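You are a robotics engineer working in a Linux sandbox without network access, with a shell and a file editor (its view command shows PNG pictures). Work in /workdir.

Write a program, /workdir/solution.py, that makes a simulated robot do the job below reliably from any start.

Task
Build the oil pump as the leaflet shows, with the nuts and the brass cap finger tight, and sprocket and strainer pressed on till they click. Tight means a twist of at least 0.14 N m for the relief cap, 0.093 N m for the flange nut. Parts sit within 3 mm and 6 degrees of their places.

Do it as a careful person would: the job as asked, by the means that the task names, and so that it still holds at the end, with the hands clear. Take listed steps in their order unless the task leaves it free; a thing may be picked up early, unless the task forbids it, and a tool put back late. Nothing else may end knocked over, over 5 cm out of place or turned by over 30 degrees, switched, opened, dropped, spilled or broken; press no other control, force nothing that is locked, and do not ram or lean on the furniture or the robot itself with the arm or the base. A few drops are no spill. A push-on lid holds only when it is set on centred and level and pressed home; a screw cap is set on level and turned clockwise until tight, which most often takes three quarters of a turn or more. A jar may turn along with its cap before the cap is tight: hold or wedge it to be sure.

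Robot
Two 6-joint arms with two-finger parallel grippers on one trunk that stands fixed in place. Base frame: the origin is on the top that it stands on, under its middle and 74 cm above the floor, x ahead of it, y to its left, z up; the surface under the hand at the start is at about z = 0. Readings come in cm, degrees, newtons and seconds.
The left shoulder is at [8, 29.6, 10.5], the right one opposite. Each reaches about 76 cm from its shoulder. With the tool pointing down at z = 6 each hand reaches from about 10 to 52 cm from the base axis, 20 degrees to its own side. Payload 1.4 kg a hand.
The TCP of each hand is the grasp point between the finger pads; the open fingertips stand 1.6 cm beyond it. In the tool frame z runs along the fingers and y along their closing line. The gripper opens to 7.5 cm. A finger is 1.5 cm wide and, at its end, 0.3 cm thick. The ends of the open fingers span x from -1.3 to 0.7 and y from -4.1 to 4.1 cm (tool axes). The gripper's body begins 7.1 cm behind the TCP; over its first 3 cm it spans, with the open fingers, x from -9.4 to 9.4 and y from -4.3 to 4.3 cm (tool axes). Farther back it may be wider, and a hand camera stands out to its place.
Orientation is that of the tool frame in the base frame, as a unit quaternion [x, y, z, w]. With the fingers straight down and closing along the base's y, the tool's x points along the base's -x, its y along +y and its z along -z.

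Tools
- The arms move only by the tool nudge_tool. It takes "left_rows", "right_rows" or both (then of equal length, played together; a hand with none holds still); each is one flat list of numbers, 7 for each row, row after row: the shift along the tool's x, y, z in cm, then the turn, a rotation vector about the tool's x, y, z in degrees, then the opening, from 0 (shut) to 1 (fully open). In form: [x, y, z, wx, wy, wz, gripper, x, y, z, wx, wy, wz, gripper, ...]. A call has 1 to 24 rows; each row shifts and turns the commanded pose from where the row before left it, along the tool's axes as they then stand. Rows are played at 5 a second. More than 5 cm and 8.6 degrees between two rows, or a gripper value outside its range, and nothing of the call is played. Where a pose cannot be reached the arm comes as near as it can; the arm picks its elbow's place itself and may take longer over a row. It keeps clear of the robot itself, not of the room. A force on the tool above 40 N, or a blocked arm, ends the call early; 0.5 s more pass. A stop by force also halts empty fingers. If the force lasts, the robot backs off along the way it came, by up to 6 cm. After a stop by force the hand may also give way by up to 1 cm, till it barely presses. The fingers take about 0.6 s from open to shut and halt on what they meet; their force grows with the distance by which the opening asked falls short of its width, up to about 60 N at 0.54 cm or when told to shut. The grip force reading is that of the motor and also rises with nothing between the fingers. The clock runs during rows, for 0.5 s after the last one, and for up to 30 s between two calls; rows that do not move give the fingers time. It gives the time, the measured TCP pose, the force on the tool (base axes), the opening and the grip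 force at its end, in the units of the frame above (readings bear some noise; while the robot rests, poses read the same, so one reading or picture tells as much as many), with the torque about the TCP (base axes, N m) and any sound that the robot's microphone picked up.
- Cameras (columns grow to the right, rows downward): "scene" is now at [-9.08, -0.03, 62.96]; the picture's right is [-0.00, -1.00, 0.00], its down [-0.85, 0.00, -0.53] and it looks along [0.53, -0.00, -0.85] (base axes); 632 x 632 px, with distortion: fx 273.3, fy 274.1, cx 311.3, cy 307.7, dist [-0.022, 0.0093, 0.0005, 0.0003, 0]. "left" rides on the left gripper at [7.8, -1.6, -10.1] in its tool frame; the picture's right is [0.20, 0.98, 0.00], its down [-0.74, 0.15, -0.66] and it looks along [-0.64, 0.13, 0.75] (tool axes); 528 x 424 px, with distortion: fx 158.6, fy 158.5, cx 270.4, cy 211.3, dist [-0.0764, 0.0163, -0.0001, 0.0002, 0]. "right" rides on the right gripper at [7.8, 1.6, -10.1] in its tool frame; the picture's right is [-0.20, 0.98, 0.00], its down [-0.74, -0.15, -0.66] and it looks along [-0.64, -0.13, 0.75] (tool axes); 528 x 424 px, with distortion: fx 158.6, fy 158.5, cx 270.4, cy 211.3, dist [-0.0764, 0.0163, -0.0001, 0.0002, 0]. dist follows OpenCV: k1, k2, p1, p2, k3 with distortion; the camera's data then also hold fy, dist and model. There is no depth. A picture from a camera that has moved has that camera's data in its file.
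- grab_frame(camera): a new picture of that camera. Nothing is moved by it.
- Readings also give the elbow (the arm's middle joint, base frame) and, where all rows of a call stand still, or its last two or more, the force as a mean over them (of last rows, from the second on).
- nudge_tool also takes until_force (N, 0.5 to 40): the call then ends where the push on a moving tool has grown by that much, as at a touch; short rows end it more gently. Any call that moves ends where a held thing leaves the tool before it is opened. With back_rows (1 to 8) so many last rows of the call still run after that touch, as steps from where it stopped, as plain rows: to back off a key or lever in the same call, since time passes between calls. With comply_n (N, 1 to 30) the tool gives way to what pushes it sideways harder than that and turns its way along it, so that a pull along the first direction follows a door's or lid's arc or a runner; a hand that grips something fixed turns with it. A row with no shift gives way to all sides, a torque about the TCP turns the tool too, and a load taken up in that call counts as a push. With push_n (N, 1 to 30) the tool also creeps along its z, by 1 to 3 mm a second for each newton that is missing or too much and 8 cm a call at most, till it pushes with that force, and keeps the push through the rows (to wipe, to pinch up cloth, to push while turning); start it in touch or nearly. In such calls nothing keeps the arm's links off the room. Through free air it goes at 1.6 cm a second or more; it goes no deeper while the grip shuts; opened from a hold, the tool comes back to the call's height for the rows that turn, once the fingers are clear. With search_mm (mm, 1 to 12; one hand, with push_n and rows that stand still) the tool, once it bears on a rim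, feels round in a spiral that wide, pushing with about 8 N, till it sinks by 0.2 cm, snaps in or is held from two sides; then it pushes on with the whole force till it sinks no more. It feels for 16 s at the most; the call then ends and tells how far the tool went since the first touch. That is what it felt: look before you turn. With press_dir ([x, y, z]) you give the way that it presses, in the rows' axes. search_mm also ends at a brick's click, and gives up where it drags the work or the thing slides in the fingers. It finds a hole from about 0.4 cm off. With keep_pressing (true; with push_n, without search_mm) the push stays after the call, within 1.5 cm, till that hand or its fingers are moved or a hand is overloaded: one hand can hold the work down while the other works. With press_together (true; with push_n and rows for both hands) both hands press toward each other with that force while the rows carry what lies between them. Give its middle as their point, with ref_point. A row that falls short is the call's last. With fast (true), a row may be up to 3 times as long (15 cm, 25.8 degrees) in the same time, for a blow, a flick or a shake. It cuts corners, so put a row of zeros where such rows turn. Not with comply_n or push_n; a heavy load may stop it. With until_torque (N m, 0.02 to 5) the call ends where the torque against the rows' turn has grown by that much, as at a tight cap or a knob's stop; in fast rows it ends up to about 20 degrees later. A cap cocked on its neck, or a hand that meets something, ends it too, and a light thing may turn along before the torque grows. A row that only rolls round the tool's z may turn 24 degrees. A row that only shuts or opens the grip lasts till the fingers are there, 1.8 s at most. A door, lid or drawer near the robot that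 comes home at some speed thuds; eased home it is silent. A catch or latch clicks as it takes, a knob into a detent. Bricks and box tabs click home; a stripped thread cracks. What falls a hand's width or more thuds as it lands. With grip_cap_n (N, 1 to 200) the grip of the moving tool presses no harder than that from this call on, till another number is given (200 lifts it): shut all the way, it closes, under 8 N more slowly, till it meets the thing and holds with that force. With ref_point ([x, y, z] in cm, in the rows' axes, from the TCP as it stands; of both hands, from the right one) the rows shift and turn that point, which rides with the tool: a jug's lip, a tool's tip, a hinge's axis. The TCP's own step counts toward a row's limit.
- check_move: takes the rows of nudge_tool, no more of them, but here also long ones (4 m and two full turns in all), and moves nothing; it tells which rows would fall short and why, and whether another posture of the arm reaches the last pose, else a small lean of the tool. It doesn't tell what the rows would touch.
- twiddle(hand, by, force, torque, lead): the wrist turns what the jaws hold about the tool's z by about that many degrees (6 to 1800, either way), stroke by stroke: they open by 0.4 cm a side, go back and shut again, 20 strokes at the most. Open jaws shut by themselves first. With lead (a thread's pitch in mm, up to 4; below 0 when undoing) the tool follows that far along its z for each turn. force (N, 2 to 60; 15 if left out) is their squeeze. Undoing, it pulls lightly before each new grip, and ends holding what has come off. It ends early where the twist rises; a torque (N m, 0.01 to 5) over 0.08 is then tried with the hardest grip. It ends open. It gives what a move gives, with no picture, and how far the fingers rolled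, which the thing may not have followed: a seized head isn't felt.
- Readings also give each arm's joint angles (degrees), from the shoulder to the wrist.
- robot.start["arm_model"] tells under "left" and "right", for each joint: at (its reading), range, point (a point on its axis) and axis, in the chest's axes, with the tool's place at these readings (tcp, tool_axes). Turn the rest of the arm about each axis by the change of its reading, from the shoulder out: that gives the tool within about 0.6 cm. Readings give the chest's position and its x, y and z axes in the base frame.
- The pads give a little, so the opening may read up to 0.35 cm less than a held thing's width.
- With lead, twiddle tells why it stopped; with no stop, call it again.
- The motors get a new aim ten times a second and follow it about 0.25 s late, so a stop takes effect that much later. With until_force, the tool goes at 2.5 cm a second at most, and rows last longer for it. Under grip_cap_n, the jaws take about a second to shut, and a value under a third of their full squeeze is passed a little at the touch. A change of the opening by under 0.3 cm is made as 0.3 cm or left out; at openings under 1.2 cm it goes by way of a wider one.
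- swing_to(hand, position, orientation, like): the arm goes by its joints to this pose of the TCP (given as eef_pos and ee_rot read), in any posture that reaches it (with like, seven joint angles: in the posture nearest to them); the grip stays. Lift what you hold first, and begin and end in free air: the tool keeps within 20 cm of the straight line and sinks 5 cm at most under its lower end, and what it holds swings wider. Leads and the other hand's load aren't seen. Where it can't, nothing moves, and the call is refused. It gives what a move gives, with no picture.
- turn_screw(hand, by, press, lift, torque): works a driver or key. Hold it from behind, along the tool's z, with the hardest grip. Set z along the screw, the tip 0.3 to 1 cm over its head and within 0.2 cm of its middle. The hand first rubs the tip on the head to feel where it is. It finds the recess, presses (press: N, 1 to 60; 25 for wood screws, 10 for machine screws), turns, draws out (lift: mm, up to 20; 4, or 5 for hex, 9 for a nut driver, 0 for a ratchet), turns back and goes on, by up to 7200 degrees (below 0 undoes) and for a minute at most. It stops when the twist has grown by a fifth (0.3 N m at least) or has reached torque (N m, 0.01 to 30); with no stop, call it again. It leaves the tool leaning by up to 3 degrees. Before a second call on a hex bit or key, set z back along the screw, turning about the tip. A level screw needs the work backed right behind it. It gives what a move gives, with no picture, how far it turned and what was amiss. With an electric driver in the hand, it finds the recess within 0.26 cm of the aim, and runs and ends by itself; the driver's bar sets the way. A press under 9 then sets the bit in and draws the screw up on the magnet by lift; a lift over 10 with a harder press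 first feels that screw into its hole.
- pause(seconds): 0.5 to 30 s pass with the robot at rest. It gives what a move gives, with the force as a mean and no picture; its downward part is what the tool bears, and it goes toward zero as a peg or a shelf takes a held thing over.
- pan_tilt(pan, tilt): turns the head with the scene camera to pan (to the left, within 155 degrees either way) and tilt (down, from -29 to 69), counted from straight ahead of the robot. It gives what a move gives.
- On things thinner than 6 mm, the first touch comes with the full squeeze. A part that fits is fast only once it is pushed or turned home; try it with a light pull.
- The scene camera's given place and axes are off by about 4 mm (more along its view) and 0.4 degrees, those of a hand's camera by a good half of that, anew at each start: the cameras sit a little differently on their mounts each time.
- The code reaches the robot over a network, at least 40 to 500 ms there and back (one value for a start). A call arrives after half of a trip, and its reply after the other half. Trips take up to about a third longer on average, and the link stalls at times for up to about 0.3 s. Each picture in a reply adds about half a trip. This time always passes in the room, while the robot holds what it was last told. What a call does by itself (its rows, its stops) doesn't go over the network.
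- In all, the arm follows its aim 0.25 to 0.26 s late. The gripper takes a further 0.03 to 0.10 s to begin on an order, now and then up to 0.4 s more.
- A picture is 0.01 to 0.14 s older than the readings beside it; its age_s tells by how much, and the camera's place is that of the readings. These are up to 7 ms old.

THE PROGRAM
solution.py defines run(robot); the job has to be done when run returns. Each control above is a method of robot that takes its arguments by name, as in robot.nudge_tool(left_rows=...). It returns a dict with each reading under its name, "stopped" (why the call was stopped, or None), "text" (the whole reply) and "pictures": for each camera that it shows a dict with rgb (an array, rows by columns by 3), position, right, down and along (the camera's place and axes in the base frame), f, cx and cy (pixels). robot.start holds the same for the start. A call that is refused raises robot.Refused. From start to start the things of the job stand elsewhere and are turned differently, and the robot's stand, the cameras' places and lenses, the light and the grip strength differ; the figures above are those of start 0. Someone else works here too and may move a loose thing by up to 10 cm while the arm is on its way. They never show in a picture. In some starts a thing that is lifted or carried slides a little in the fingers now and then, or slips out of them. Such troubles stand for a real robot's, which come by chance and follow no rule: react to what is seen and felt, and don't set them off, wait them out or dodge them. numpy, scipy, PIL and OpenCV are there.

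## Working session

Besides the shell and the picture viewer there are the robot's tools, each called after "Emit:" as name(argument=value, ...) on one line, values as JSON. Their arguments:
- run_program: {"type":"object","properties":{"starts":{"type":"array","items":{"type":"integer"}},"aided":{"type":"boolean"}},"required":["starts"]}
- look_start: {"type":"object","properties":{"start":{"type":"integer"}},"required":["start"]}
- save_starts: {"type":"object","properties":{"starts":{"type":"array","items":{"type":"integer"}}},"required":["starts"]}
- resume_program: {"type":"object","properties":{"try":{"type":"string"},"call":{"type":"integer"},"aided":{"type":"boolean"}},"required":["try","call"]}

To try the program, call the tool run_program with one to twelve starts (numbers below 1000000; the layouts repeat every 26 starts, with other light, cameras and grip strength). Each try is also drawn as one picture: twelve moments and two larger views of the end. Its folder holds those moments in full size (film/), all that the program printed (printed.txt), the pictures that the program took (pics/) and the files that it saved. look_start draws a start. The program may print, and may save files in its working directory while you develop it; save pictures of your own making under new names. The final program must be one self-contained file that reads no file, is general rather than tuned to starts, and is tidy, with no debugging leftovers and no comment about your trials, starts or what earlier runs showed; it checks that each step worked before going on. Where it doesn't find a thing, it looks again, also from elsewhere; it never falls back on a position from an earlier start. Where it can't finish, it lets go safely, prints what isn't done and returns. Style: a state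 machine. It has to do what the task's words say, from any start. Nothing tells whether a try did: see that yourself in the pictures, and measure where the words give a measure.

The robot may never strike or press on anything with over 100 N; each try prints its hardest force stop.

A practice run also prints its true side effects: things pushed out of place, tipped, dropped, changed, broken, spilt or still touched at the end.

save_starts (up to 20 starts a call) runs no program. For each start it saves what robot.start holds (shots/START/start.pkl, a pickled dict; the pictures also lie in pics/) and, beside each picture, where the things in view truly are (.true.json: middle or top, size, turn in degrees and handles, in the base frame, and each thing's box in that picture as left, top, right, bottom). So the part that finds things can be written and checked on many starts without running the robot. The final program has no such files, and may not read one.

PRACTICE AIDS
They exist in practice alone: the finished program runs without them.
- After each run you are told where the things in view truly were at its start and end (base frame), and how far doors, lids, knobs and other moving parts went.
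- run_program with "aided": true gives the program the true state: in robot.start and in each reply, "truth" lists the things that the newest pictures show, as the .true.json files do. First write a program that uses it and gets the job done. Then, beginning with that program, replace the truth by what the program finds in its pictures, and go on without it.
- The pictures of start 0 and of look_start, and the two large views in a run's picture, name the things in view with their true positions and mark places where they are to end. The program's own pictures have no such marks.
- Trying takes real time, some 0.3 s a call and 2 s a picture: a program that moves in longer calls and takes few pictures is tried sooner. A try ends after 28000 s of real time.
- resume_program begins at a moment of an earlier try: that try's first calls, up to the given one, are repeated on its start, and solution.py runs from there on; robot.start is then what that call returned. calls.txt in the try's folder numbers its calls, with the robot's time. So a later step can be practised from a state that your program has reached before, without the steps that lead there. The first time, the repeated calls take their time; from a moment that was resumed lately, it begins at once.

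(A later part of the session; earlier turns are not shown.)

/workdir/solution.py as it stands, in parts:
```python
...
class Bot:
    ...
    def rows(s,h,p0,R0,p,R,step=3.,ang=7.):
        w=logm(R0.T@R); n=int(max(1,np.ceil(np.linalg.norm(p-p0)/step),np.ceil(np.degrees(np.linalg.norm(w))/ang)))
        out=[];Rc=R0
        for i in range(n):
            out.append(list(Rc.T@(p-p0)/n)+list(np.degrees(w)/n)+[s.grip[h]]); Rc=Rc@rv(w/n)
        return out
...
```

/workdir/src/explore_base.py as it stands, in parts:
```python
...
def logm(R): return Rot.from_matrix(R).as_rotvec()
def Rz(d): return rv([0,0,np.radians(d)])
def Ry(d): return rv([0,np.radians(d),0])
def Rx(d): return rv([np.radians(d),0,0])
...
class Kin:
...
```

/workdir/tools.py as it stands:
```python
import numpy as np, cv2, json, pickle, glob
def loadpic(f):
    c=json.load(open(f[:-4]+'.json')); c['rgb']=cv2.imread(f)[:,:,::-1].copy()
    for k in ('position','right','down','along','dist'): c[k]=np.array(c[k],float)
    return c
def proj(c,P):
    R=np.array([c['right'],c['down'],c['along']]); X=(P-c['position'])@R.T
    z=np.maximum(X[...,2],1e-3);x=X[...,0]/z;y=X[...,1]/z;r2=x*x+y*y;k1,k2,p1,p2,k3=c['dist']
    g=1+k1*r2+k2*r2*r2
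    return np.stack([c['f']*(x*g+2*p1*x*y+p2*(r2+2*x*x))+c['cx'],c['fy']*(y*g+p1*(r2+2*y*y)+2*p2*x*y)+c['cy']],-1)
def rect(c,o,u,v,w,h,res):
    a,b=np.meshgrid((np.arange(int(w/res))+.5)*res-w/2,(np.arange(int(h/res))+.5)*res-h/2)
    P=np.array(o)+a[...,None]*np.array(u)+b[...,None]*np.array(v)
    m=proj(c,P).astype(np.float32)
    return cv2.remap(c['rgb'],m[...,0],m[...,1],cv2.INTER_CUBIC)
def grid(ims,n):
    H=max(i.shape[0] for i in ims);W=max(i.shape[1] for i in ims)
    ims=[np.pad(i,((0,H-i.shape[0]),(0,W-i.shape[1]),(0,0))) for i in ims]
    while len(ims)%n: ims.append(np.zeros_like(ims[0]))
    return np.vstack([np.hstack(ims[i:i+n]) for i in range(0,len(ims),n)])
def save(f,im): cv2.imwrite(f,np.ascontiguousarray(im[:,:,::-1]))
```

View /workdir/tmp/a.png

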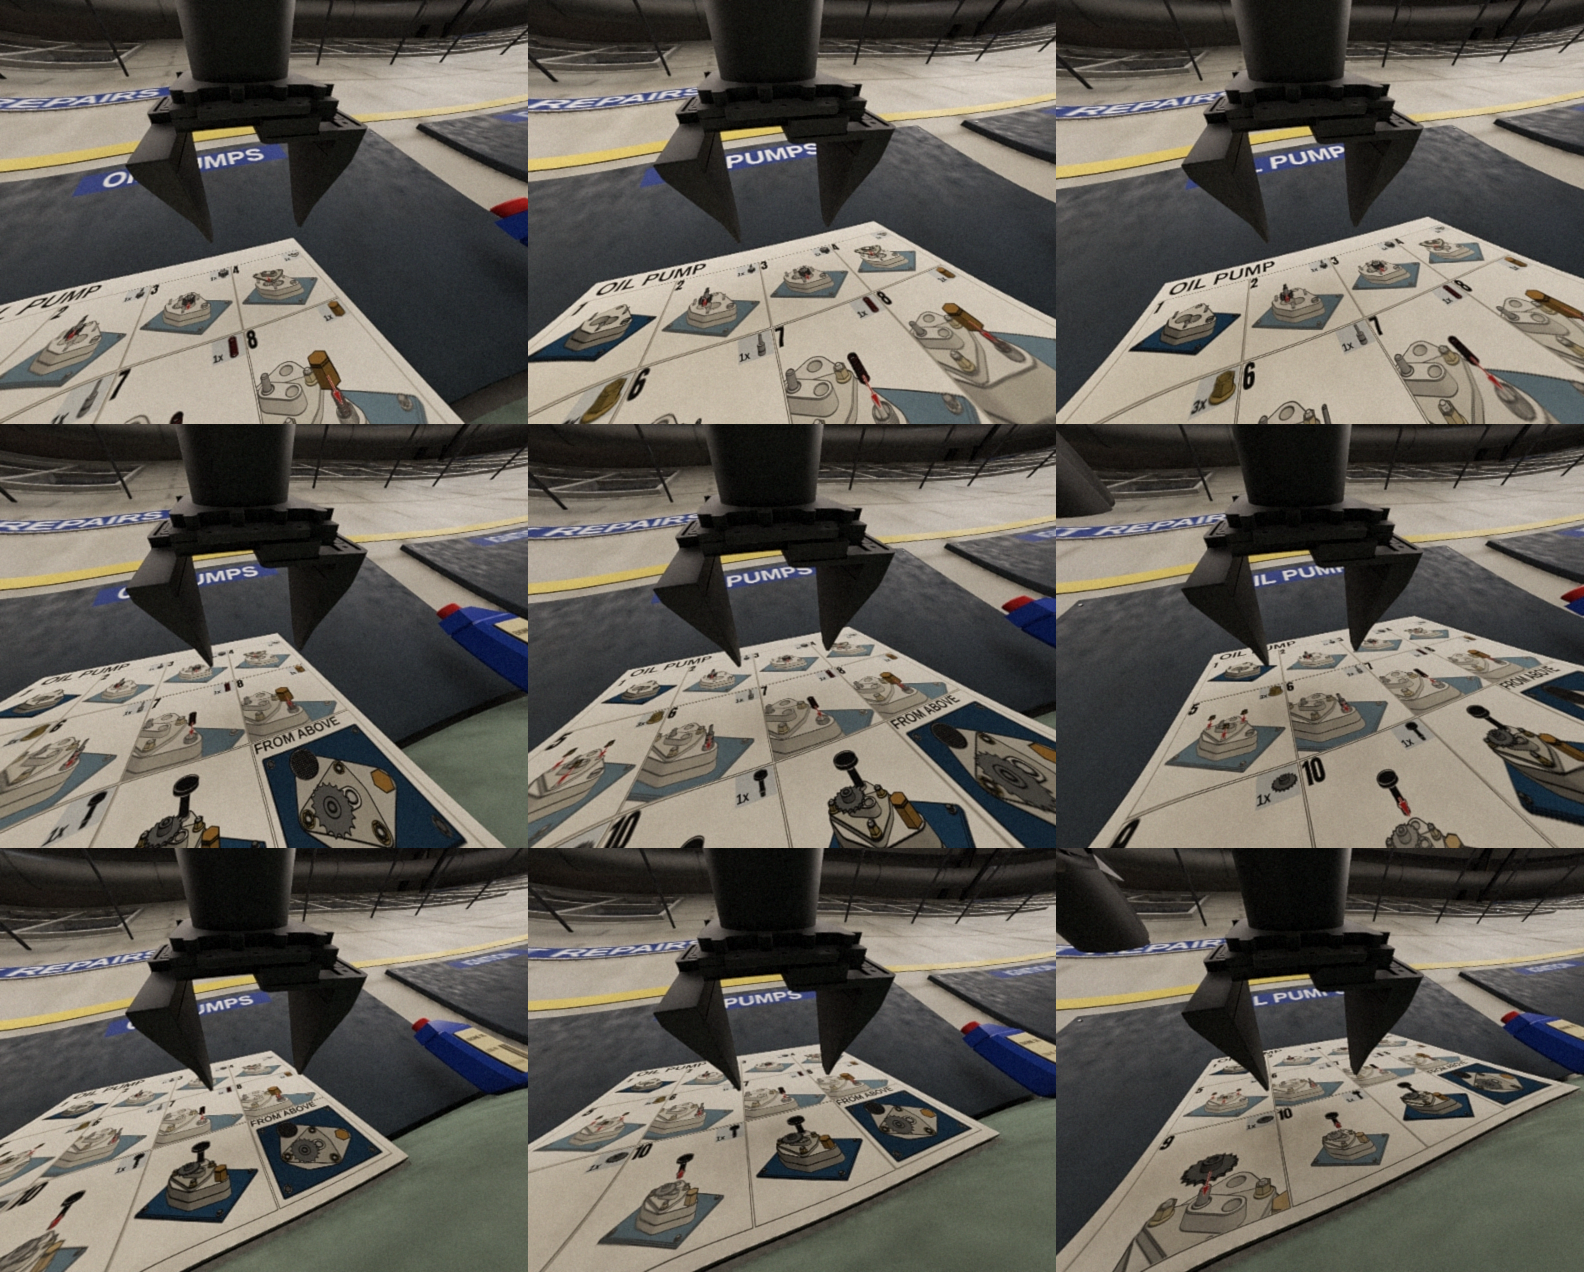

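```bash
cd /workdir && python3 -c "
from tools import *
fs=sorted(glob.glob('runs/004_start5/pics/0[2-4]*right.png'))
a=np.radians(20);v=np.array([-np.sin(a),0,-np.cos(a)]);u=np.array([0.05,-1,0])
o=np.array([66,6.9,13.3])
def R(i,du,dv,w=22,h=10): return rect(loadpic(fs[i]),o+du*u+dv*v,u,v,w,h,0.026)
ims=[R(2,-9,-6.5),R(0,10,-6.5),R(5,-9,1.5),R(3,10,1.5),R(8,-9,9.5),R(6,10,9.5)]
save('tmp/a.png',np.clip(grid(ims,2)*1.3,0,255).astype(np.uint8))
"
```

```text
(no output)
```

View /workdir/tmp/a.png

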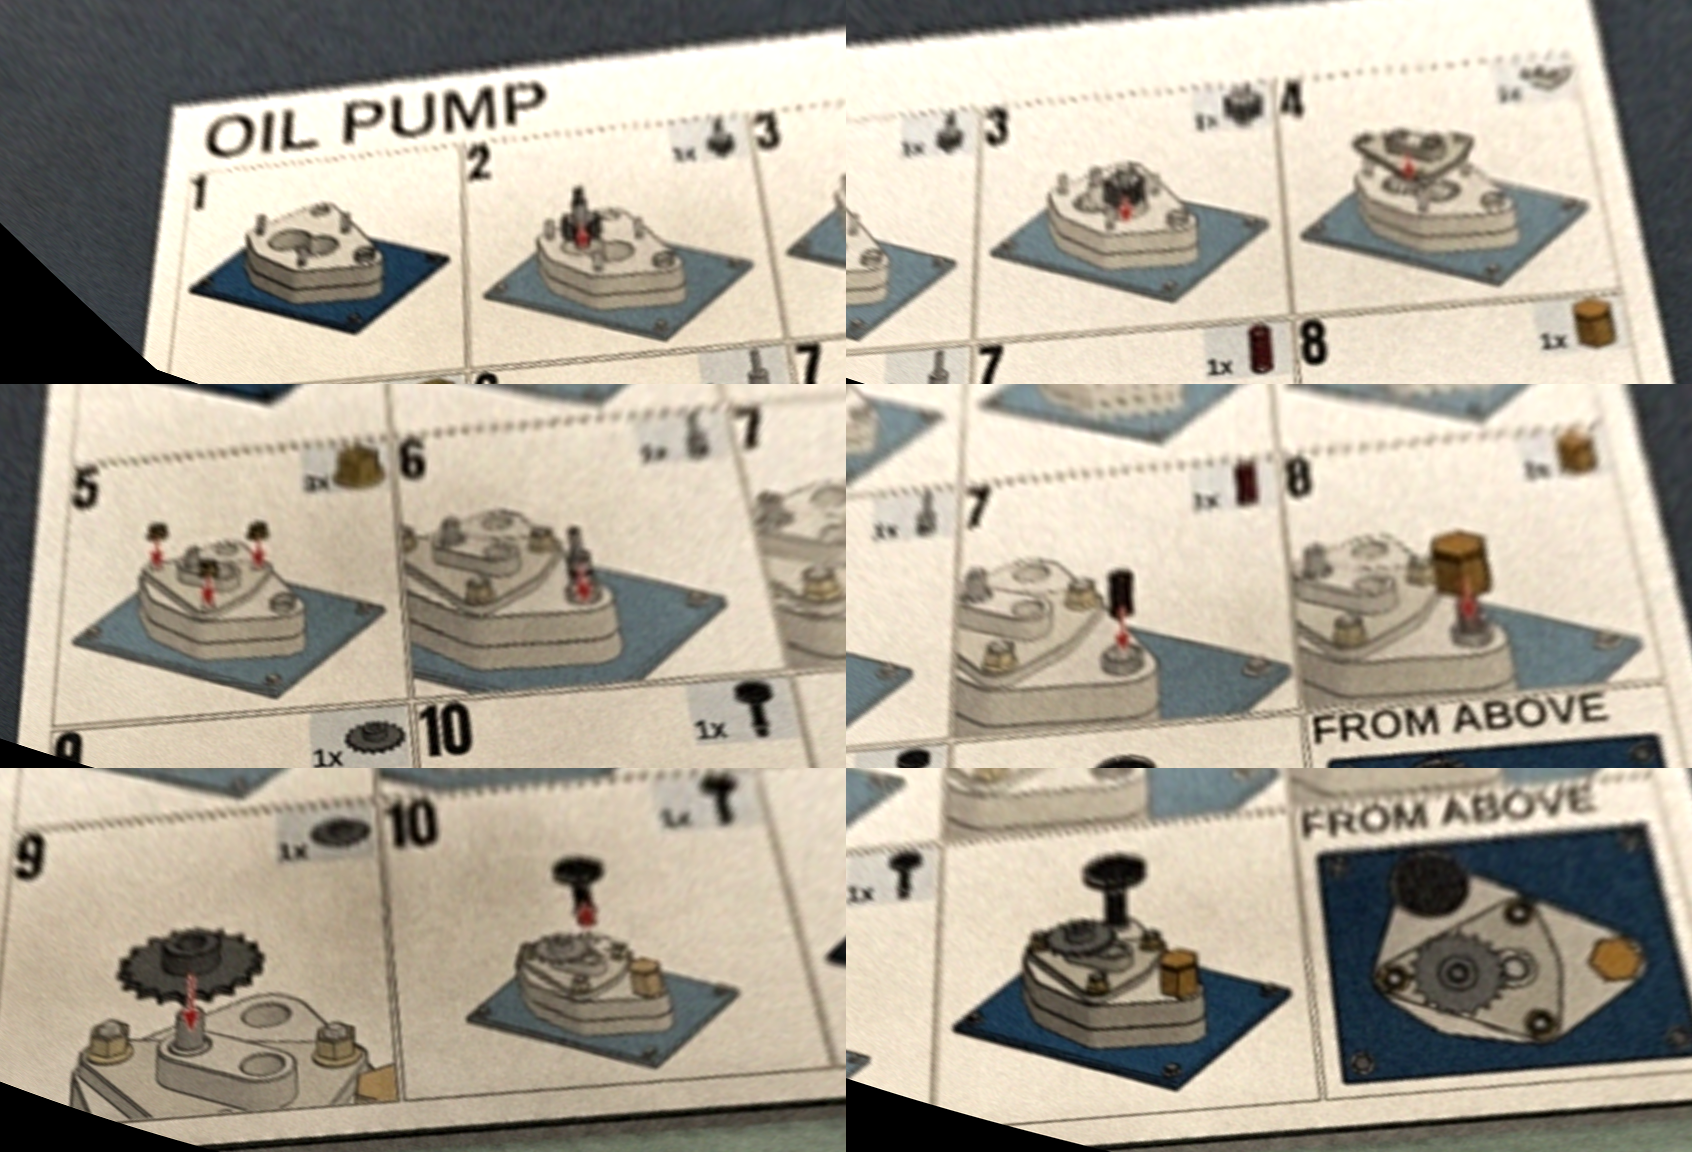

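```bash
cd /workdir && cat > /tmp/fitk.py <<'EOF'
import sys; sys.path.insert(0,'src')
from explore_base import *
from scipy.optimize import least_squares
import pickle
data={'left':[], 'right':[]}
for s in range(26):
    d=pickle.load(open(f'shots/{s}/start.pkl','rb'))
    for h in data:
        m=d['arm_model'][h]
        data[h].append((np.array(m['at'])[[0,1,3,4,5,6]],np.array(m['tcp'])+[0,0,10.5],np.array(m['tool_axes']).T))
L=pickle.load(open('runs/004_start5/log.pkl','rb'))
d=pickle.load(open(f'shots/5/start.pkl','rb'))
rng=np.random.default_rng(0)
def fk(q,x,sg):
    l1,l2,l3,l4,ox,a2,a3,a4,oy,e5=x
    R=Rz(sg*q[0]);p=np.array([6,-30*sg,10.5])+R@[2,0,0]
    R=R@Ry(q[1]+a2);p=p+R@[0,0,l1]
    R=R@Ry(q[2]+a3);p=p+R@[0,0,l2]
    R=R@Ry(q[3]+a4);p=p+R@[e5,0,l3]
    R=R@Rx(sg*(q[4]-90))@Rz(sg*q[5]);p=p+R@[ox,oy,l4]
    return p,R
for h,sg in (('right',1),('left',-1)):
    K=Kin(d['arm_model'][h],np.array([0,0,10.5]))
    D=list(data[h])
    for i in range(100):
        q=rng.uniform(K.rng[:,0],K.rng[:,1]); p,R,_,_=K.fk(q); D.append((q,p,R))
    def res(x): return np.concatenate([np.r_[fk(q,x,sg)[0]-p,20*logm(fk(q,x,sg)[1]@R.T)] for q,p,R in D])
    r=least_squares(res,[26.4,25.2,7.4,16.4,4.4,0,-14,14,0,0]);print(h,r.x.round(3),np.abs(r.fun).max())
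    e=[]
    for n,kw,o,_ in L:
        if h+'_eef_pos' in o:
            p,R=fk(np.array(o[h+'_joint angles'])[[0,1,3,4,5,6]],r.x,sg); e.append(np.r_[p-o[h+'_eef_pos'],np.degrees(logm(R@Rot.from_quat(o[h+'_ee_rot']).as_matrix().T))])
    print(np.mean(e,0).round(3),np.std(e,0).round(3))
print([ (o['right_eef_pos'],o['right_ee_rot']) for n,kw,o,p in L[-3:-2]], L[-2][3]['right']['position'])
# camera mount in tool frame
for s in range(0,26,5):
    d=pickle.load(open(f'shots/{s}/start.pkl','rb'))
    for h in ('left','right'):
        c=d['pictures'][h];m=d['arm_model'][h];R=np.array(m['tool_axes']).T;p=np.array(d[h+'_eef_pos'])
        print(s,h,(R.T@(c['position']-p)).round(3),(R.T@c['right']).round(4),(R.T@c['along']).round(4),c['f'],c['cx'],c['cy'],c['dist'][:2])
    c=d['pictures']['scene'];print(c['f'],c['fy'],c['cx'],c['cy'],c['dist'])
EOF
python3 /tmp/fitk.py
```

```text
right [ 2.6408e+01  2.5218e+01  7.4040e+00  1.6631e+01  4.4020e+00 -7.0000e-03
 -1.3749e+01  1.3760e+01 -3.0000e-03 -8.0000e-03] 0.010063273224787395
[-0.001 -0.005 -0.005  0.043  0.038 -0.038] [0.018 0.024 0.03  0.032 0.078 0.055]
left [ 2.6401e+01  2.5218e+01  7.3910e+00  1.6635e+01  4.4030e+00  8.0000e-03
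 -1.3772e+01  1.3765e+01 -4.0000e-03 -3.0000e-03] 0.01099950244329051
[-0.008 -0.005  0.015  0.052 -0.043  0.019] [0.    0.008 0.002 0.    0.    0.018]
[([58.84, 13.26, 9.37], [0.019, 0.735, -0.001, 0.678])] [48.23 15.34  2.45]
0 left [  7.823  -1.692 -10.083] [ 2.031e-01  9.792e-01 -7.000e-04] [-0.6431  0.1338  0.754 ] 158.6 270.4 211.3 [-0.0764  0.0163]
0 right [  7.753   1.507 -10.011] [-2.030e-01  9.792e-01 -8.000e-04] [-0.6431 -0.1328  0.7542] 158.6 270.4 211.3 [-0.0764  0.0163]
273.3 274.1 311.3 307.7 [-0.022   0.0093  0.0005  0.0003  0.    ]
5 left [  7.827  -1.68  -10.093] [2.020e-01 9.794e-01 1.000e-04] [-0.6429  0.1326  0.7544] 158.6 270.4 211.3 [-0.0764  0.0163]
5 right [  7.777   1.495 -10.01 ] [-2.04e-01  9.79e-01  5.00e-04] [-0.6424 -0.1341  0.7544] 158.6 270.4 211.3 [-0.0764  0.0163]
298.8 299.7 311.3 307.7 [-0.022   0.0093  0.0005  0.0003  0.    ]
10 left [  7.846  -1.692 -10.07 ] [2.047e-01 9.788e-01 5.000e-04] [-0.6424  0.1339  0.7546] 158.6 270.4 211.3 [-0.0764  0.0163]
10 right [ 7.766  1.506 -9.979] [-2.014e-01  9.795e-01  2.000e-04] [-0.6431 -0.1324  0.7542] 158.6 270.4 211.3 [-0.0764  0.0163]
270.5 271.3 311.3 307.7 [-0.022   0.0093  0.0005  0.0003  0.    ]
15 left [  7.825  -1.659 -10.076] [ 2.023e-01  9.793e-01 -7.000e-04] [-0.6427  0.1334  0.7544] 158.6 270.4 211.3 [-0.0764  0.0163]
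15 right [ 7.793  1.49  -9.981] [-2.032e-01  9.791e-01 -7.000e-04] [-0.6427 -0.1329  0.7546] 158.6 270.4 211.3 [-0.0764  0.0163]
301.2 302.1 311.3 307.7 [-0.022   0.0093  0.0005  0.0003  0.    ]
20 left [  7.809  -1.7   -10.076] [ 2.045e-01  9.789e-01 -2.000e-04] [-0.6431  0.1346  0.7538] 158.6 270.4 211.3 [-0.0764  0.0163]
20 right [ 7.77   1.502 -9.984] [-2.011e-01  9.796e-01 -4.000e-04] [-0.6435 -0.1318  0.7539] 158.6 270.4 211.3 [-0.0764  0.0163]
302.4 303.3 311.3 307.7 [-0.022   0.0093  0.0005  0.0003  0.    ]
25 left [  7.837  -1.694 -10.06 ] [ 0.2031  0.9791 -0.    ] [-0.6427  0.1334  0.7544] 158.6 270.4 211.3 [-0.0764  0.0163]
25 right [ 7.789  1.534 -9.978] [-2.025e-01  9.793e-01  1.000e-04] [-0.6432 -0.1331  0.754 ] 158.6 270.4 211.3 [-0.0764  0.0163]
340.9 341.9 311.3 307.7 [-0.022   0.0093  0.0005  0.0003  0.    ]
```

```bash
cd /workdir && cat > src/explore_base.py <<'EOF'
import numpy as np, cv2, pickle, json, time, math
from scipy.spatial.transform import Rotation as Rot
np.set_printoptions(suppress=True,linewidth=200)
def rv(v): return cv2.Rodrigues(np.asarray(v,float))[0]
def logm(R): return Rot.from_matrix(R).as_rotvec()
def Rz(d): return rv([0,0,np.radians(d)])
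def Ry(d): return rv([0,np.radians(d),0])
def Rx(d): return rv([np.radians(d),0,0])
DOWN=np.diag([-1.,1,-1])
SG={'right':1,'left':-1}
LO=np.array([-148,-88,2,-88,2,-118.]);HI=np.array([173,118,175,88,178,118.])
CAMP={'left':np.array([7.83,-1.69,-10.08]),'right':np.array([7.77,1.5,-9.99])}
CAMZ={'left':np.array([-.643,.133,.754]),'right':np.array([-.643,-.133,.754])}
def fk(h,q):
    sg=SG[h]
    R=Rz(sg*q[0]);p=np.array([6,-30*sg,10.5])+R@[2,0,0]
    R=R@Ry(q[1]);p=p+R@[0,0,26.4]
    R=R@Ry(q[2]-13.76);p=p+R@[0,0,25.22]
    R=R@Ry(q[3]+13.76);p=p+R@[0,0,7.4]
    R=R@Rx(sg*(q[4]-90))@Rz(sg*q[5]);p=p+R@[4.4,0,16.63]
    return p,R
def ik(h,p,R,m=2):
    sg=SG[h]; w=p-R@[4.4,0,16.63]-[6,-30*sg,10.5]
    a=math.degrees(math.atan2(w[1],w[0])); M=Rz(-a)@R
    t=-math.degrees(math.asin(M[1,2])); ph=math.degrees(math.atan2(M[0,2],M[2,2]))%360; ro=math.degrees(math.atan2(M[1,0],M[1,1]))
    r=math.hypot(w[0],w[1])-2-7.4*math.sin(math.radians(ph)); z=w[2]-7.4*math.cos(math.radians(ph))
    c=(r*r+z*z-26.4**2-25.22**2)/(2*26.4*25.22)
    if abs(c)>1: return None
    e=math.acos(c); s=math.degrees(math.atan2(r,z)-math.atan2(25.22*math.sin(e),26.4+25.22*c)); e=math.degrees(e)+13.76
    q=np.array([sg*a,s,e,ph-s-e,90+sg*t,sg*ro])
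    return q if np.all(q>LO+m) and np.all(q<HI-m) else None

class Bot:
    def __init__(s,robot):
        s.r=robot; s.last=robot.start; s.log=[]; s.grip={'left':1.,'right':1.}
        s.cmd={h:s.pose(h) for h in SG}; s.keep('start',{},robot.start)
    def pose(s,h): return np.array(s.last[h+'_eef_pos']),Rot.from_quat(s.last[h+'_ee_rot']).as_matrix()
    def q(s,h): return np.array(s.last[h+'_joint angles'])[[0,1,3,4,5,6]]
    def keep(s,name,kw,o):
        s.log.append((name,kw,{k:v for k,v in o.items() if k!='pictures'},{c:{k:v for k,v in p.items()} for c,p in (o.get('pictures') or {}).items()}))
        if 'left_eef_pos' in o: s.last=o
        return o
    def call(s,name,**kw):
        return s.keep(name,kw,getattr(s.r,name)(**kw))
    def play(s,h,poses,say=True,**kw):
        p0,R0=s.cmd[h];rows=[]
        for p,R in poses:
            rows.append(list(R0.T@(p-p0))+list(np.degrees(logm(R0.T@R)))+[s.grip[h]]);p0,R0=p,R
        for i in range(0,len(rows),24):
            o=s.call('nudge_tool',**{h+'_rows':[float(x) for r in rows[i:i+24] for x in r]},**kw)
            if o['stopped']: break
        p1,R1=s.pose(h); s.cmd[h]=(p1,R1) if o['stopped'] else (p,R)
        extra={k:v for k,v in o.items() if not k.startswith(('left_','right_','chest','head','t','pic','stopped')) and 'joints allow' not in k}
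        if say: print('goto',h,np.round(p,2),'err',np.round(p1-p,2),np.round(np.degrees(logm(R1@R.T)),1),'F',o[h+'_contact_force'],'w',o[h+'_grip_width'],'t',o['t'],o['stopped'],extra or '')
        return o
    def goto(s,h,p,R,step=2.,ang=6.,**kw):
        p0,R0=s.cmd[h];p=np.array(p,float);w=logm(R0.T@R); n=int(max(1,np.ceil(np.linalg.norm(p-p0)/step),np.ceil(np.degrees(np.linalg.norm(w))/ang)))
        return s.play(h,[(p0+(p-p0)*i/n,R0@rv(w*i/n)) for i in range(1,n+1)],**kw)
    def gotoj(s,h,p,R,**kw):
        q0=ik(h,*s.cmd[h],m=-5);q1=ik(h,np.array(p,float),R)
        n=int(max(1,np.ceil(np.abs(q1-q0).sum()/7)))
        return s.play(h,[fk(h,q0+(q1-q0)*i/n) for i in range(1,n+1)],**kw)
    def snap(s,c): return s.call('grab_frame',camera=c)
    def save(s): pickle.dump(s.log,open('log.pkl','wb'))
    def azim(s,h,p): return math.degrees(math.atan2(p[1]+30*SG[h],p[0]-6))
def truth(o,name): return [t for t in o['truth'] if t['name']==name]
EOF
cat src/explore_base.py > solution.py && cat >> solution.py <<'EOF'
def run(robot):
    b=Bot(robot)
    def view(h,T,dyaw,pitch,z,off):
        az=b.azim(h,T)+dyaw
        R=Rz(az)@Ry(-pitch)@DOWN
        p=np.array([T[0],T[1],z])+Rz(az)@[off,0,0]
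        if ik(h,p,R) is None: print('no ik',T,dyaw,pitch,z); return
        b.goto(h,p,R); b.snap(h)
    def up(h):
        p,R=b.cmd[h]; b.goto(h,[p[0],p[1],12.5],R)
    B=[41,3]
    for h in ('right','left'):
        home=b.cmd[h]
        for dy in (0,-45,-90,0,45,90,0):
            view(h,B,dy,0,11.5,3)
            if dy==0: view(h,B,dy,20,14,-3)
            else: view(h,B,dy,0,10,-2)
        names=['relief piston','flange nut','relief cap','relief spring','pump cover'] if h=='right' else ['oil strainer','short shaft gear','long shaft gear','drive sprocket']
        for n in names:
            t=truth(robot.start,n)[0];T=t['centre'];top=t['foot_top_z'][1]
            up(h)
            view(h,T,0,0,12,5)
            zz=3.5 if h=='right' else max(top+1,7)
            if n=='pump cover': zz=5.5
            view(h,T,0,0,zz,5.5)
            view(h,T,0,20,zz,4.5)
            up(h)
        b.goto(h,*home)
    b.save()
EOF
```

```text
(no output)
```

Emit:
run_program(starts=[5], aided=true)

```text
start 5: the program ran to its end; ended at 102 s after 84 calls; force stops 0; side effects: none; picture: runs/005_start5/film.png
truly, at the start (base frame, cm): long shaft gear middle [24.0, 29.6, 3.7], turned -173.0 degrees; short shaft gear middle [34.3, 22.9, 2.4], turned -34.0 degrees; pump cover middle [17.2, -3.8, 1.1], turned -3.0 degrees; relief piston middle [38.8, -9.6, 2.1], turned 21.0 degrees; relief spring middle [31.5, -39.0, 1.3], turned 174.0 degrees; flange nut middle [26.3, -12.6, 0.6], turned -72.0 degrees; flange nut middle [20.4, -16.5, 0.6], turned -150.0 degrees; flange nut middle [20.4, -23.5, 0.6], turned 163.0 degrees; relief cap middle [21.9, -29.7, 1.5], turned 11.0 degrees; drive sprocket middle [32.1, 37.6, 0.7], turned 127.0 degrees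; oil strainer middle [49.3, 26.2, 1.6], turned -147.0 degrees; leaflet middle [70.1, 6.9, 13.3], turned -87.0 degrees; engine oil bottle middle [73.0, -55.0, 10.2], turned -89.0 degrees
truly, at the end (base frame, cm): long shaft gear middle [24.0, 29.6, 3.7], turned -173.0 degrees; short shaft gear middle [34.3, 22.9, 2.4], turned -34.0 degrees; pump cover middle [17.2, -3.8, 1.1], turned -3.0 degrees; relief piston middle [38.8, -9.6, 2.1], turned 21.0 degrees; relief spring middle [31.5, -39.0, 1.3], turned 174.0 degrees; flange nut middle [26.3, -12.6, 0.6], turned -72.0 degrees; flange nut middle [20.4, -16.5, 0.6], turned -150.0 degrees; flange nut middle [20.4, -23.5, 0.6], turned 163.0 degrees; relief cap middle [21.9, -29.7, 1.5], turned 11.0 degrees; drive sprocket middle [32.1, 37.6, 0.7], turned 127.0 degrees; oil strainer middle [49.3, 26.2, 1.6], turned -147.0 degrees; leaflet middle [70.1, 6.9, 13.3], turned -87.0 degrees; engine oil bottle middle [73.0, -55.0, 10.2], turned -89.0 degrees
[-0.15 -0.08 -0.2 ] [ 0.   0.4 -0.7] F [2.2, -1.1, 0.5] w 7.5 t 64.3 None 
no ik [41, 3] 45 0 11.5
no ik [41, 3] 45 0 10
no ik [41, 3] 90 0 11.5
goto left [39.78  1.42 10.  ] err [-0.15 -0.13  0.14] [-0.  -0.5 -0.6] F [-6.6, 5.7, -3.1] w 7.5 t 68.3 None 
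no ik [41, 3] 0 0 11.5
goto left [38.62  4.83 14.  ] err [ 0.03  0.14 -0.2 ] [0.7 0.2 0.6] F [1.9, -1.4, 1.1] w 7.5 t 72.3 None 
goto left [38.62  4.83 12.5 ] err [-0.01  0.16 -0.05] [0.6 0.1 0.5] F [6.1, -3.6, 2.9] w 7.5 t 73.3 None 
no ik [49.3, 26.2, 1.6] 0 0 12
no ik [49.3, 26.2, 1.6] 0 0 7
goto left [53.78 25.81  7.  ] err [-0.17 -0.28  0.21] [-0.2 -0.3 -0.5] F [-4.7, 0.1, -1.2] w 7.5 t 76.8 None 
goto left [53.78 25.81 12.5 ] err [-0.15 -0.16  0.17] [-0.1 -0.4 -0.4] F [-3.0, -0.1, -3.7] w 7.5 t 78.1 None 
goto left [53.78 25.81 12.5 ] err [-0.16 -0.2   0.13] [-0.1 -0.3 -0.4] F [-2.8, 0.5, -0.7] w 7.5 t 79.0 None 
goto left [39.15 21.68 12.  ] err [ 0.1   0.18 -0.1 ] [ 0.2 -0.   0.2] F [5.4, 0.2, 1.6] w 7.5 t 81.2 None 
goto left [39.63 21.56  7.  ] err [-0.03  0.1   0.34] [ 0.1 -0.5  0.2] F [0.5, 0.2, 1.3] w 7.5 t 82.7 None 
goto left [38.66 21.8   7.  ] err [ 0.01  0.21 -0.15] [0.1 0.3 0.3] F [1.2, -1.0, -0.3] w 7.5 t 84.3 None 
goto left [38.66 21.8  12.5 ] err [ 0.13  0.14 -0.42] [0.3 0.2 0.1] F [0.2, -0.2, -2.3] w 7.5 t 85.7 None 
goto left [38.66 21.8  12.5 ] err [ 0.13  0.1  -0.43] [0.3 0.2 0.1] F [0.5, 0.8, -1.5] w 7.5 t 86.5 None 
goto left [29.   29.49 12.  ] err [ 0.24 -0.18 -0.16] [-0.2 -0.3 -0.2] F [2.0, -1.3, 1.7] w 7.5 t 88.6 None 
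goto left [29.5  29.48  8.4 ] err [ 0.04 -0.14  0.04] [-0.2 -0.5 -0.2] F [-1.7, 0.5, -0.5] w 7.5 t 89.7 None 
goto left [28.5 29.5  8.4] err [ 0.06 -0.1   0.  ] [-0.2  0.5 -0.2] F [1.8, 1.2, 1.3] w 7.5 t 91.3 None 
goto left [28.5 29.5 12.5] err [ 0.09 -0.07 -0.24] [-0.1  0.5 -0.3] F [0.3, 0.2, -0.9] w 7.5 t 92.7 None 
goto left [28.5 29.5 12.5] err [ 0.09 -0.05 -0.24] [-0.2  0.4 -0.3] F [0.1, 0.0, -0.6] w 7.5 t 93.5 None 
goto left [36.9 39.  12. ] err [-0.02 -0.02  0.02] [-0.1 -0.2 -0.4] F [-5.2, -2.0, -2.2] w 7.5 t 95.5 None 
goto left [37.38 39.14  7.  ] err [0.17 0.02 0.27] [-0.1 -0.4 -0.4] F [-0.8, 0.7, 0.9] w 7.5 t 97.0 None 
goto left [36.42 38.86  7.  ] err [ 0.07 -0.09 -0.05] [-0.2  0.2 -0.3] F [1.6, 0.9, 1.2] w 7.5 t 98.6 None 
goto left [36.42 38.86 12.5 ] err [ 0.09  0.01 -0.41] [-0.3  0.3 -0.2] F [-3.4, -2.0, -2.5] w 7.5 t 100.0 None 
goto left [39.84 29.61 10.96] err [-0.01  0.31 -0.02] [ 0.3 -0.3  0.2] F [-6.8, -0.2, -1.7] w 7.5 t 101.7 None
```

```bash
cd /workdir; head -20 runs/005_start5/printed.txt | cut -c1-150; python3 -c "
from tools import *
fs=sorted(glob.glob('runs/005_start5/pics/*.png'))[3:]
print([f[-13:-4] for f in fs])
save('tmp/a.png',grid([cv2.resize(loadpic(f)['rgb'][:300][::-1,::-1],None,fx=1.7,fy=1.7,interpolation=cv2.INTER_CUBIC) for f in fs[:6]],2))
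"
```

```text
no ik [41, 3] 0 0 11.5
goto right [38.82  0.94 14.  ] err [-0.05 -0.19  0.12] [ 0.1  0.4 -0.3] F [2.1, 0.9, 1.5] w 7.5 t 3.8 None 
no ik [41, 3] -45 0 11.5
no ik [41, 3] -45 0 10
no ik [41, 3] -90 0 11.5
no ik [41, 3] -90 0 10
no ik [41, 3] 0 0 11.5
goto right [38.82  0.94 14.  ] err [-0.02 -0.17  0.12] [ 0.3  0.2 -0.2] F [-0.1, -1.1, -0.4] w 7.5 t 4.8 None 
no ik [41, 3] 45 0 11.5
no ik [41, 3] 45 0 10
no ik [41, 3] 90 0 11.5
no ik [41, 3] 90 0 10
no ik [41, 3] 0 0 11.5
goto right [38.82  0.94 14.  ] err [-0.02 -0.17  0.12] [ 0.3  0.2 -0.2] F [-0.6, -1.3, -1.3] w 7.5 t 5.8 None 
goto right [38.82  0.94 12.5 ] err [-0.04 -0.25 -0.28] [-0.3  0.8 -0.3] F [2.3, 1.8, 0.5] w 7.5 t 6.8 None 
no ik [38.8, -9.6, 2.1] 0 0 12
goto right [43.47 -6.7   3.5 ] err [-1.28  2.09  2.46] [4.9 0.4 1. ] F [-7.7, -1.4, 5.8] w 7.5 t 8.8 None 
goto right [42.62 -7.22  3.5 ] err [-0.37  2.45  2.36] [ 6.3 -0.3  1.8] F [0.7, 4.5, 8.2] w 7.5 t 10.5 None 
goto right [42.62 -7.22 12.5 ] err [-0.14  0.25  0.09] [0.6 0.1 0. ] F [-3.4, -2.1, -2.6] w 7.5 t 12.3 None 
goto right [42.62 -7.22 12.5 ] err [-0.12  0.22  0.11] [0.6 0.  0.2] F [-1.3, -1.0, -0.7] w 7.5 t 13.2 None 
['002_right', '004_right', '007_right', '010_right', '012_right', '017_right', '019_right', '022_right', '027_right', '029_right', '031_right', '036_right', '038_right', '041_right', '046_right', '048_right', '050_right', '/055_left', '/058_left', '/060_left', '/063_left', '/065_left', '/069_left', '/073_left', '/076_left', '/078_left', '/083_left', '/085_left', '/087_left', '/092_left', '/094_left', '/096_left']
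```

View /workdir/tmp/a.png

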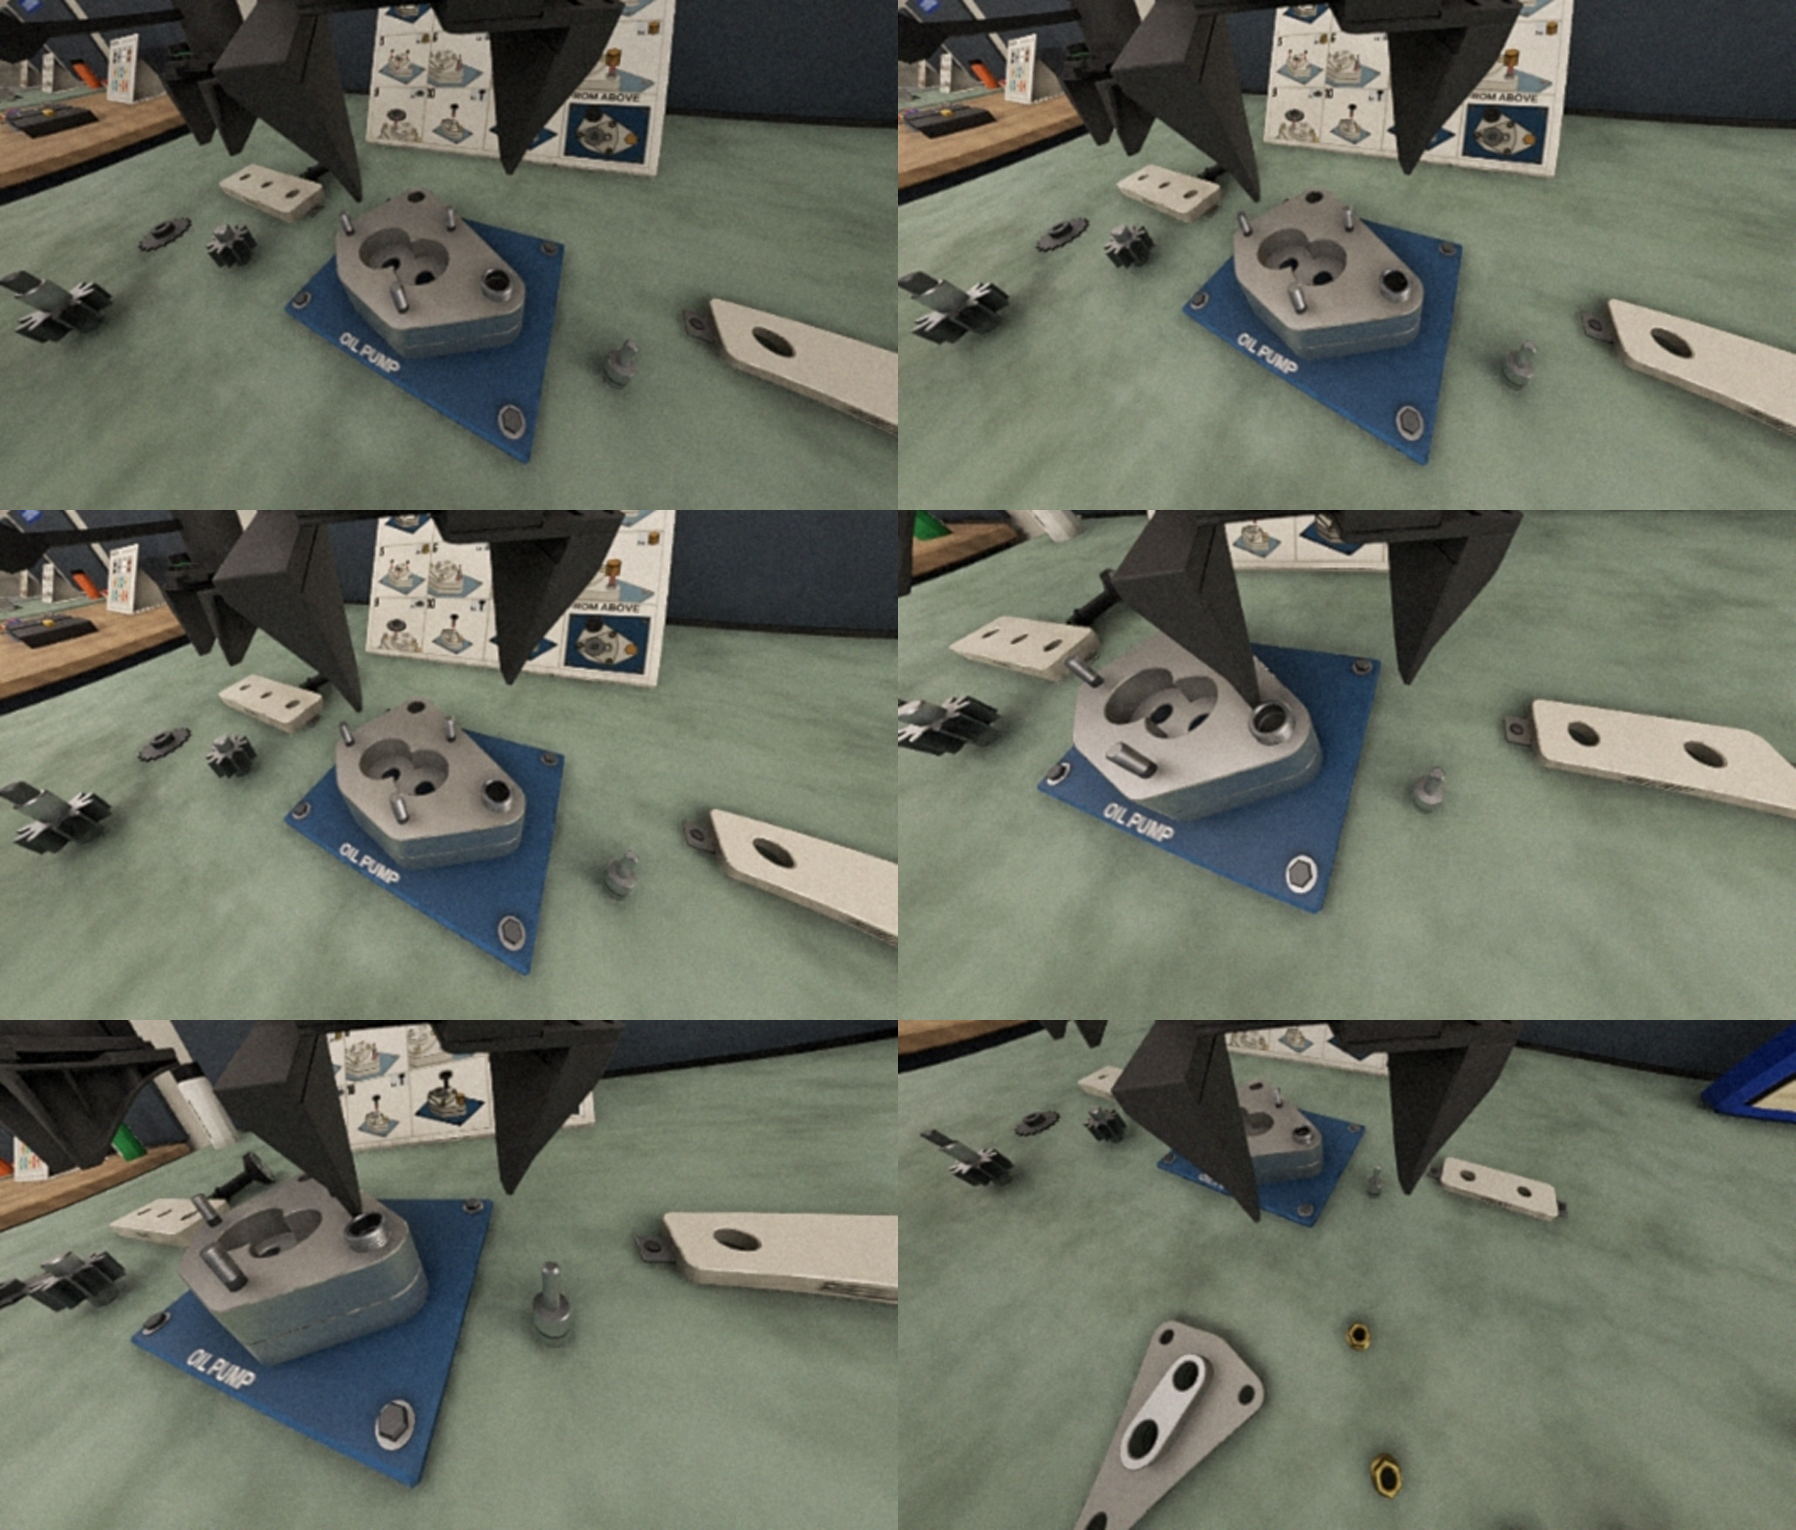

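```bash
cd /workdir && python3 -c "
import sys; sys.path.insert(0,'src')
from explore_base import *
print('pitch range by r (cols) and z (rows)')
rs=[8,12,16,20,25,30,35,40,45,48,50,52,55,60,65,70,75]
print('   ',' '.join(f'{r:8d}' for r in rs))
for z in (1.7,4,7,10,13,16,20,25):
    row=[]
    for r in rs:
        ok=[p for p in range(-60,100) if ik('right',np.array([6+r,-30,z]),Ry(-p)@DOWN) is not None]
        row.append(f'{ok[0]:4d}{ok[-1]:4d}' if ok else '   -    ')
    print(f'{z:3}',' '.join(row))
"
python3 -c "
from tools import *
T={t['name']:t for t in json.load(open('shots/5/pics/000_scene.true.json'))['things'][::-1]}
ims=[]
for n,fs in [('flange nut',['019_right','022_right']),('relief cap',['029_right','031_right']),('relief spring',['038_right','041_right']),('relief piston',['012_right']),('pump cover',['048_right','050_right']),('oil strainer',['069_left']),('short shaft gear',['076_left','078_left']),('long shaft gear',['083_left','085_left','087_left']),('drive sprocket',['092_left','094_left','096_left'])]:
  for f in fs:
    c=loadpic(f'runs/005_start5/pics/{f}.png');o=np.array(T[n]['centre']);d=o-c['position'];d/=np.linalg.norm(d);u=np.cross(d,[0,0,1]);u/=np.linalg.norm(u);v=np.cross(d,u)
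    s=max(T[n]['size'])+2.5
    ims.append(rect(c,o,u,v,s,s,s/310.1))
save('tmp/a.png',(255*(grid(ims,6)/255)**.7).astype(np.uint8))
"
```

```text
pitch range by r (cols) and z (rows)
           8       12       16       20       25       30       35       40       45       48       50       52       55       60       65       70       75
1.7  -60  34  -60  42  -53  52  -45  52  -36  57  -27  65  -19  78  -11  81   -2  84    4  87    8  88   13  90   20  93   31  99   42  99   55  99   72  99
  4  -60  37  -57  45  -47  54  -39  59  -31  62  -24  69  -16  82   -8  84    0  87    6  89   10  91   15  92   21  95   32  99   44  99   57  99   73  99
  7  -52  41  -43  48  -37  57  -31  67  -25  69  -18  74  -12  87   -5  88    3  91    9  93   13  94   17  96   24  98   35  99   46  99   58  99   75  99
 10  -25  42  -27  53  -25  60  -22  70  -17  76  -12  80   -7  91    0  93    7  95   12  96   16  98   20  99   27  99   38  99   49  99   61  99   77  99
 13    2  42  -10  57  -13  64  -12  74  -10  84   -6  86   -1  97    4  97   11  99   16  99   20  99   24  99   30  99   41  99   51  99   63  99   79  99
 16   20  42    5  59   -1  69   -3  78   -2  91    0  93    4  99    9  99   16  99   20  99   24  99   28  99   34  99   44  99   55  99   66  99   82  99
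 20   34  42   21  59   13  76    9  84    8  99    9  99   12  99   16  99   22  99   26  99   30  99   34  99   39  99   49  99   59  99   71  99   87  99
 25    -       35  59   27  83   23  94   20  99   20  99   22  99   25  99   30  99   35  99   38  99   42  99   47  99   56  99   66  99   77  99   95  99
```

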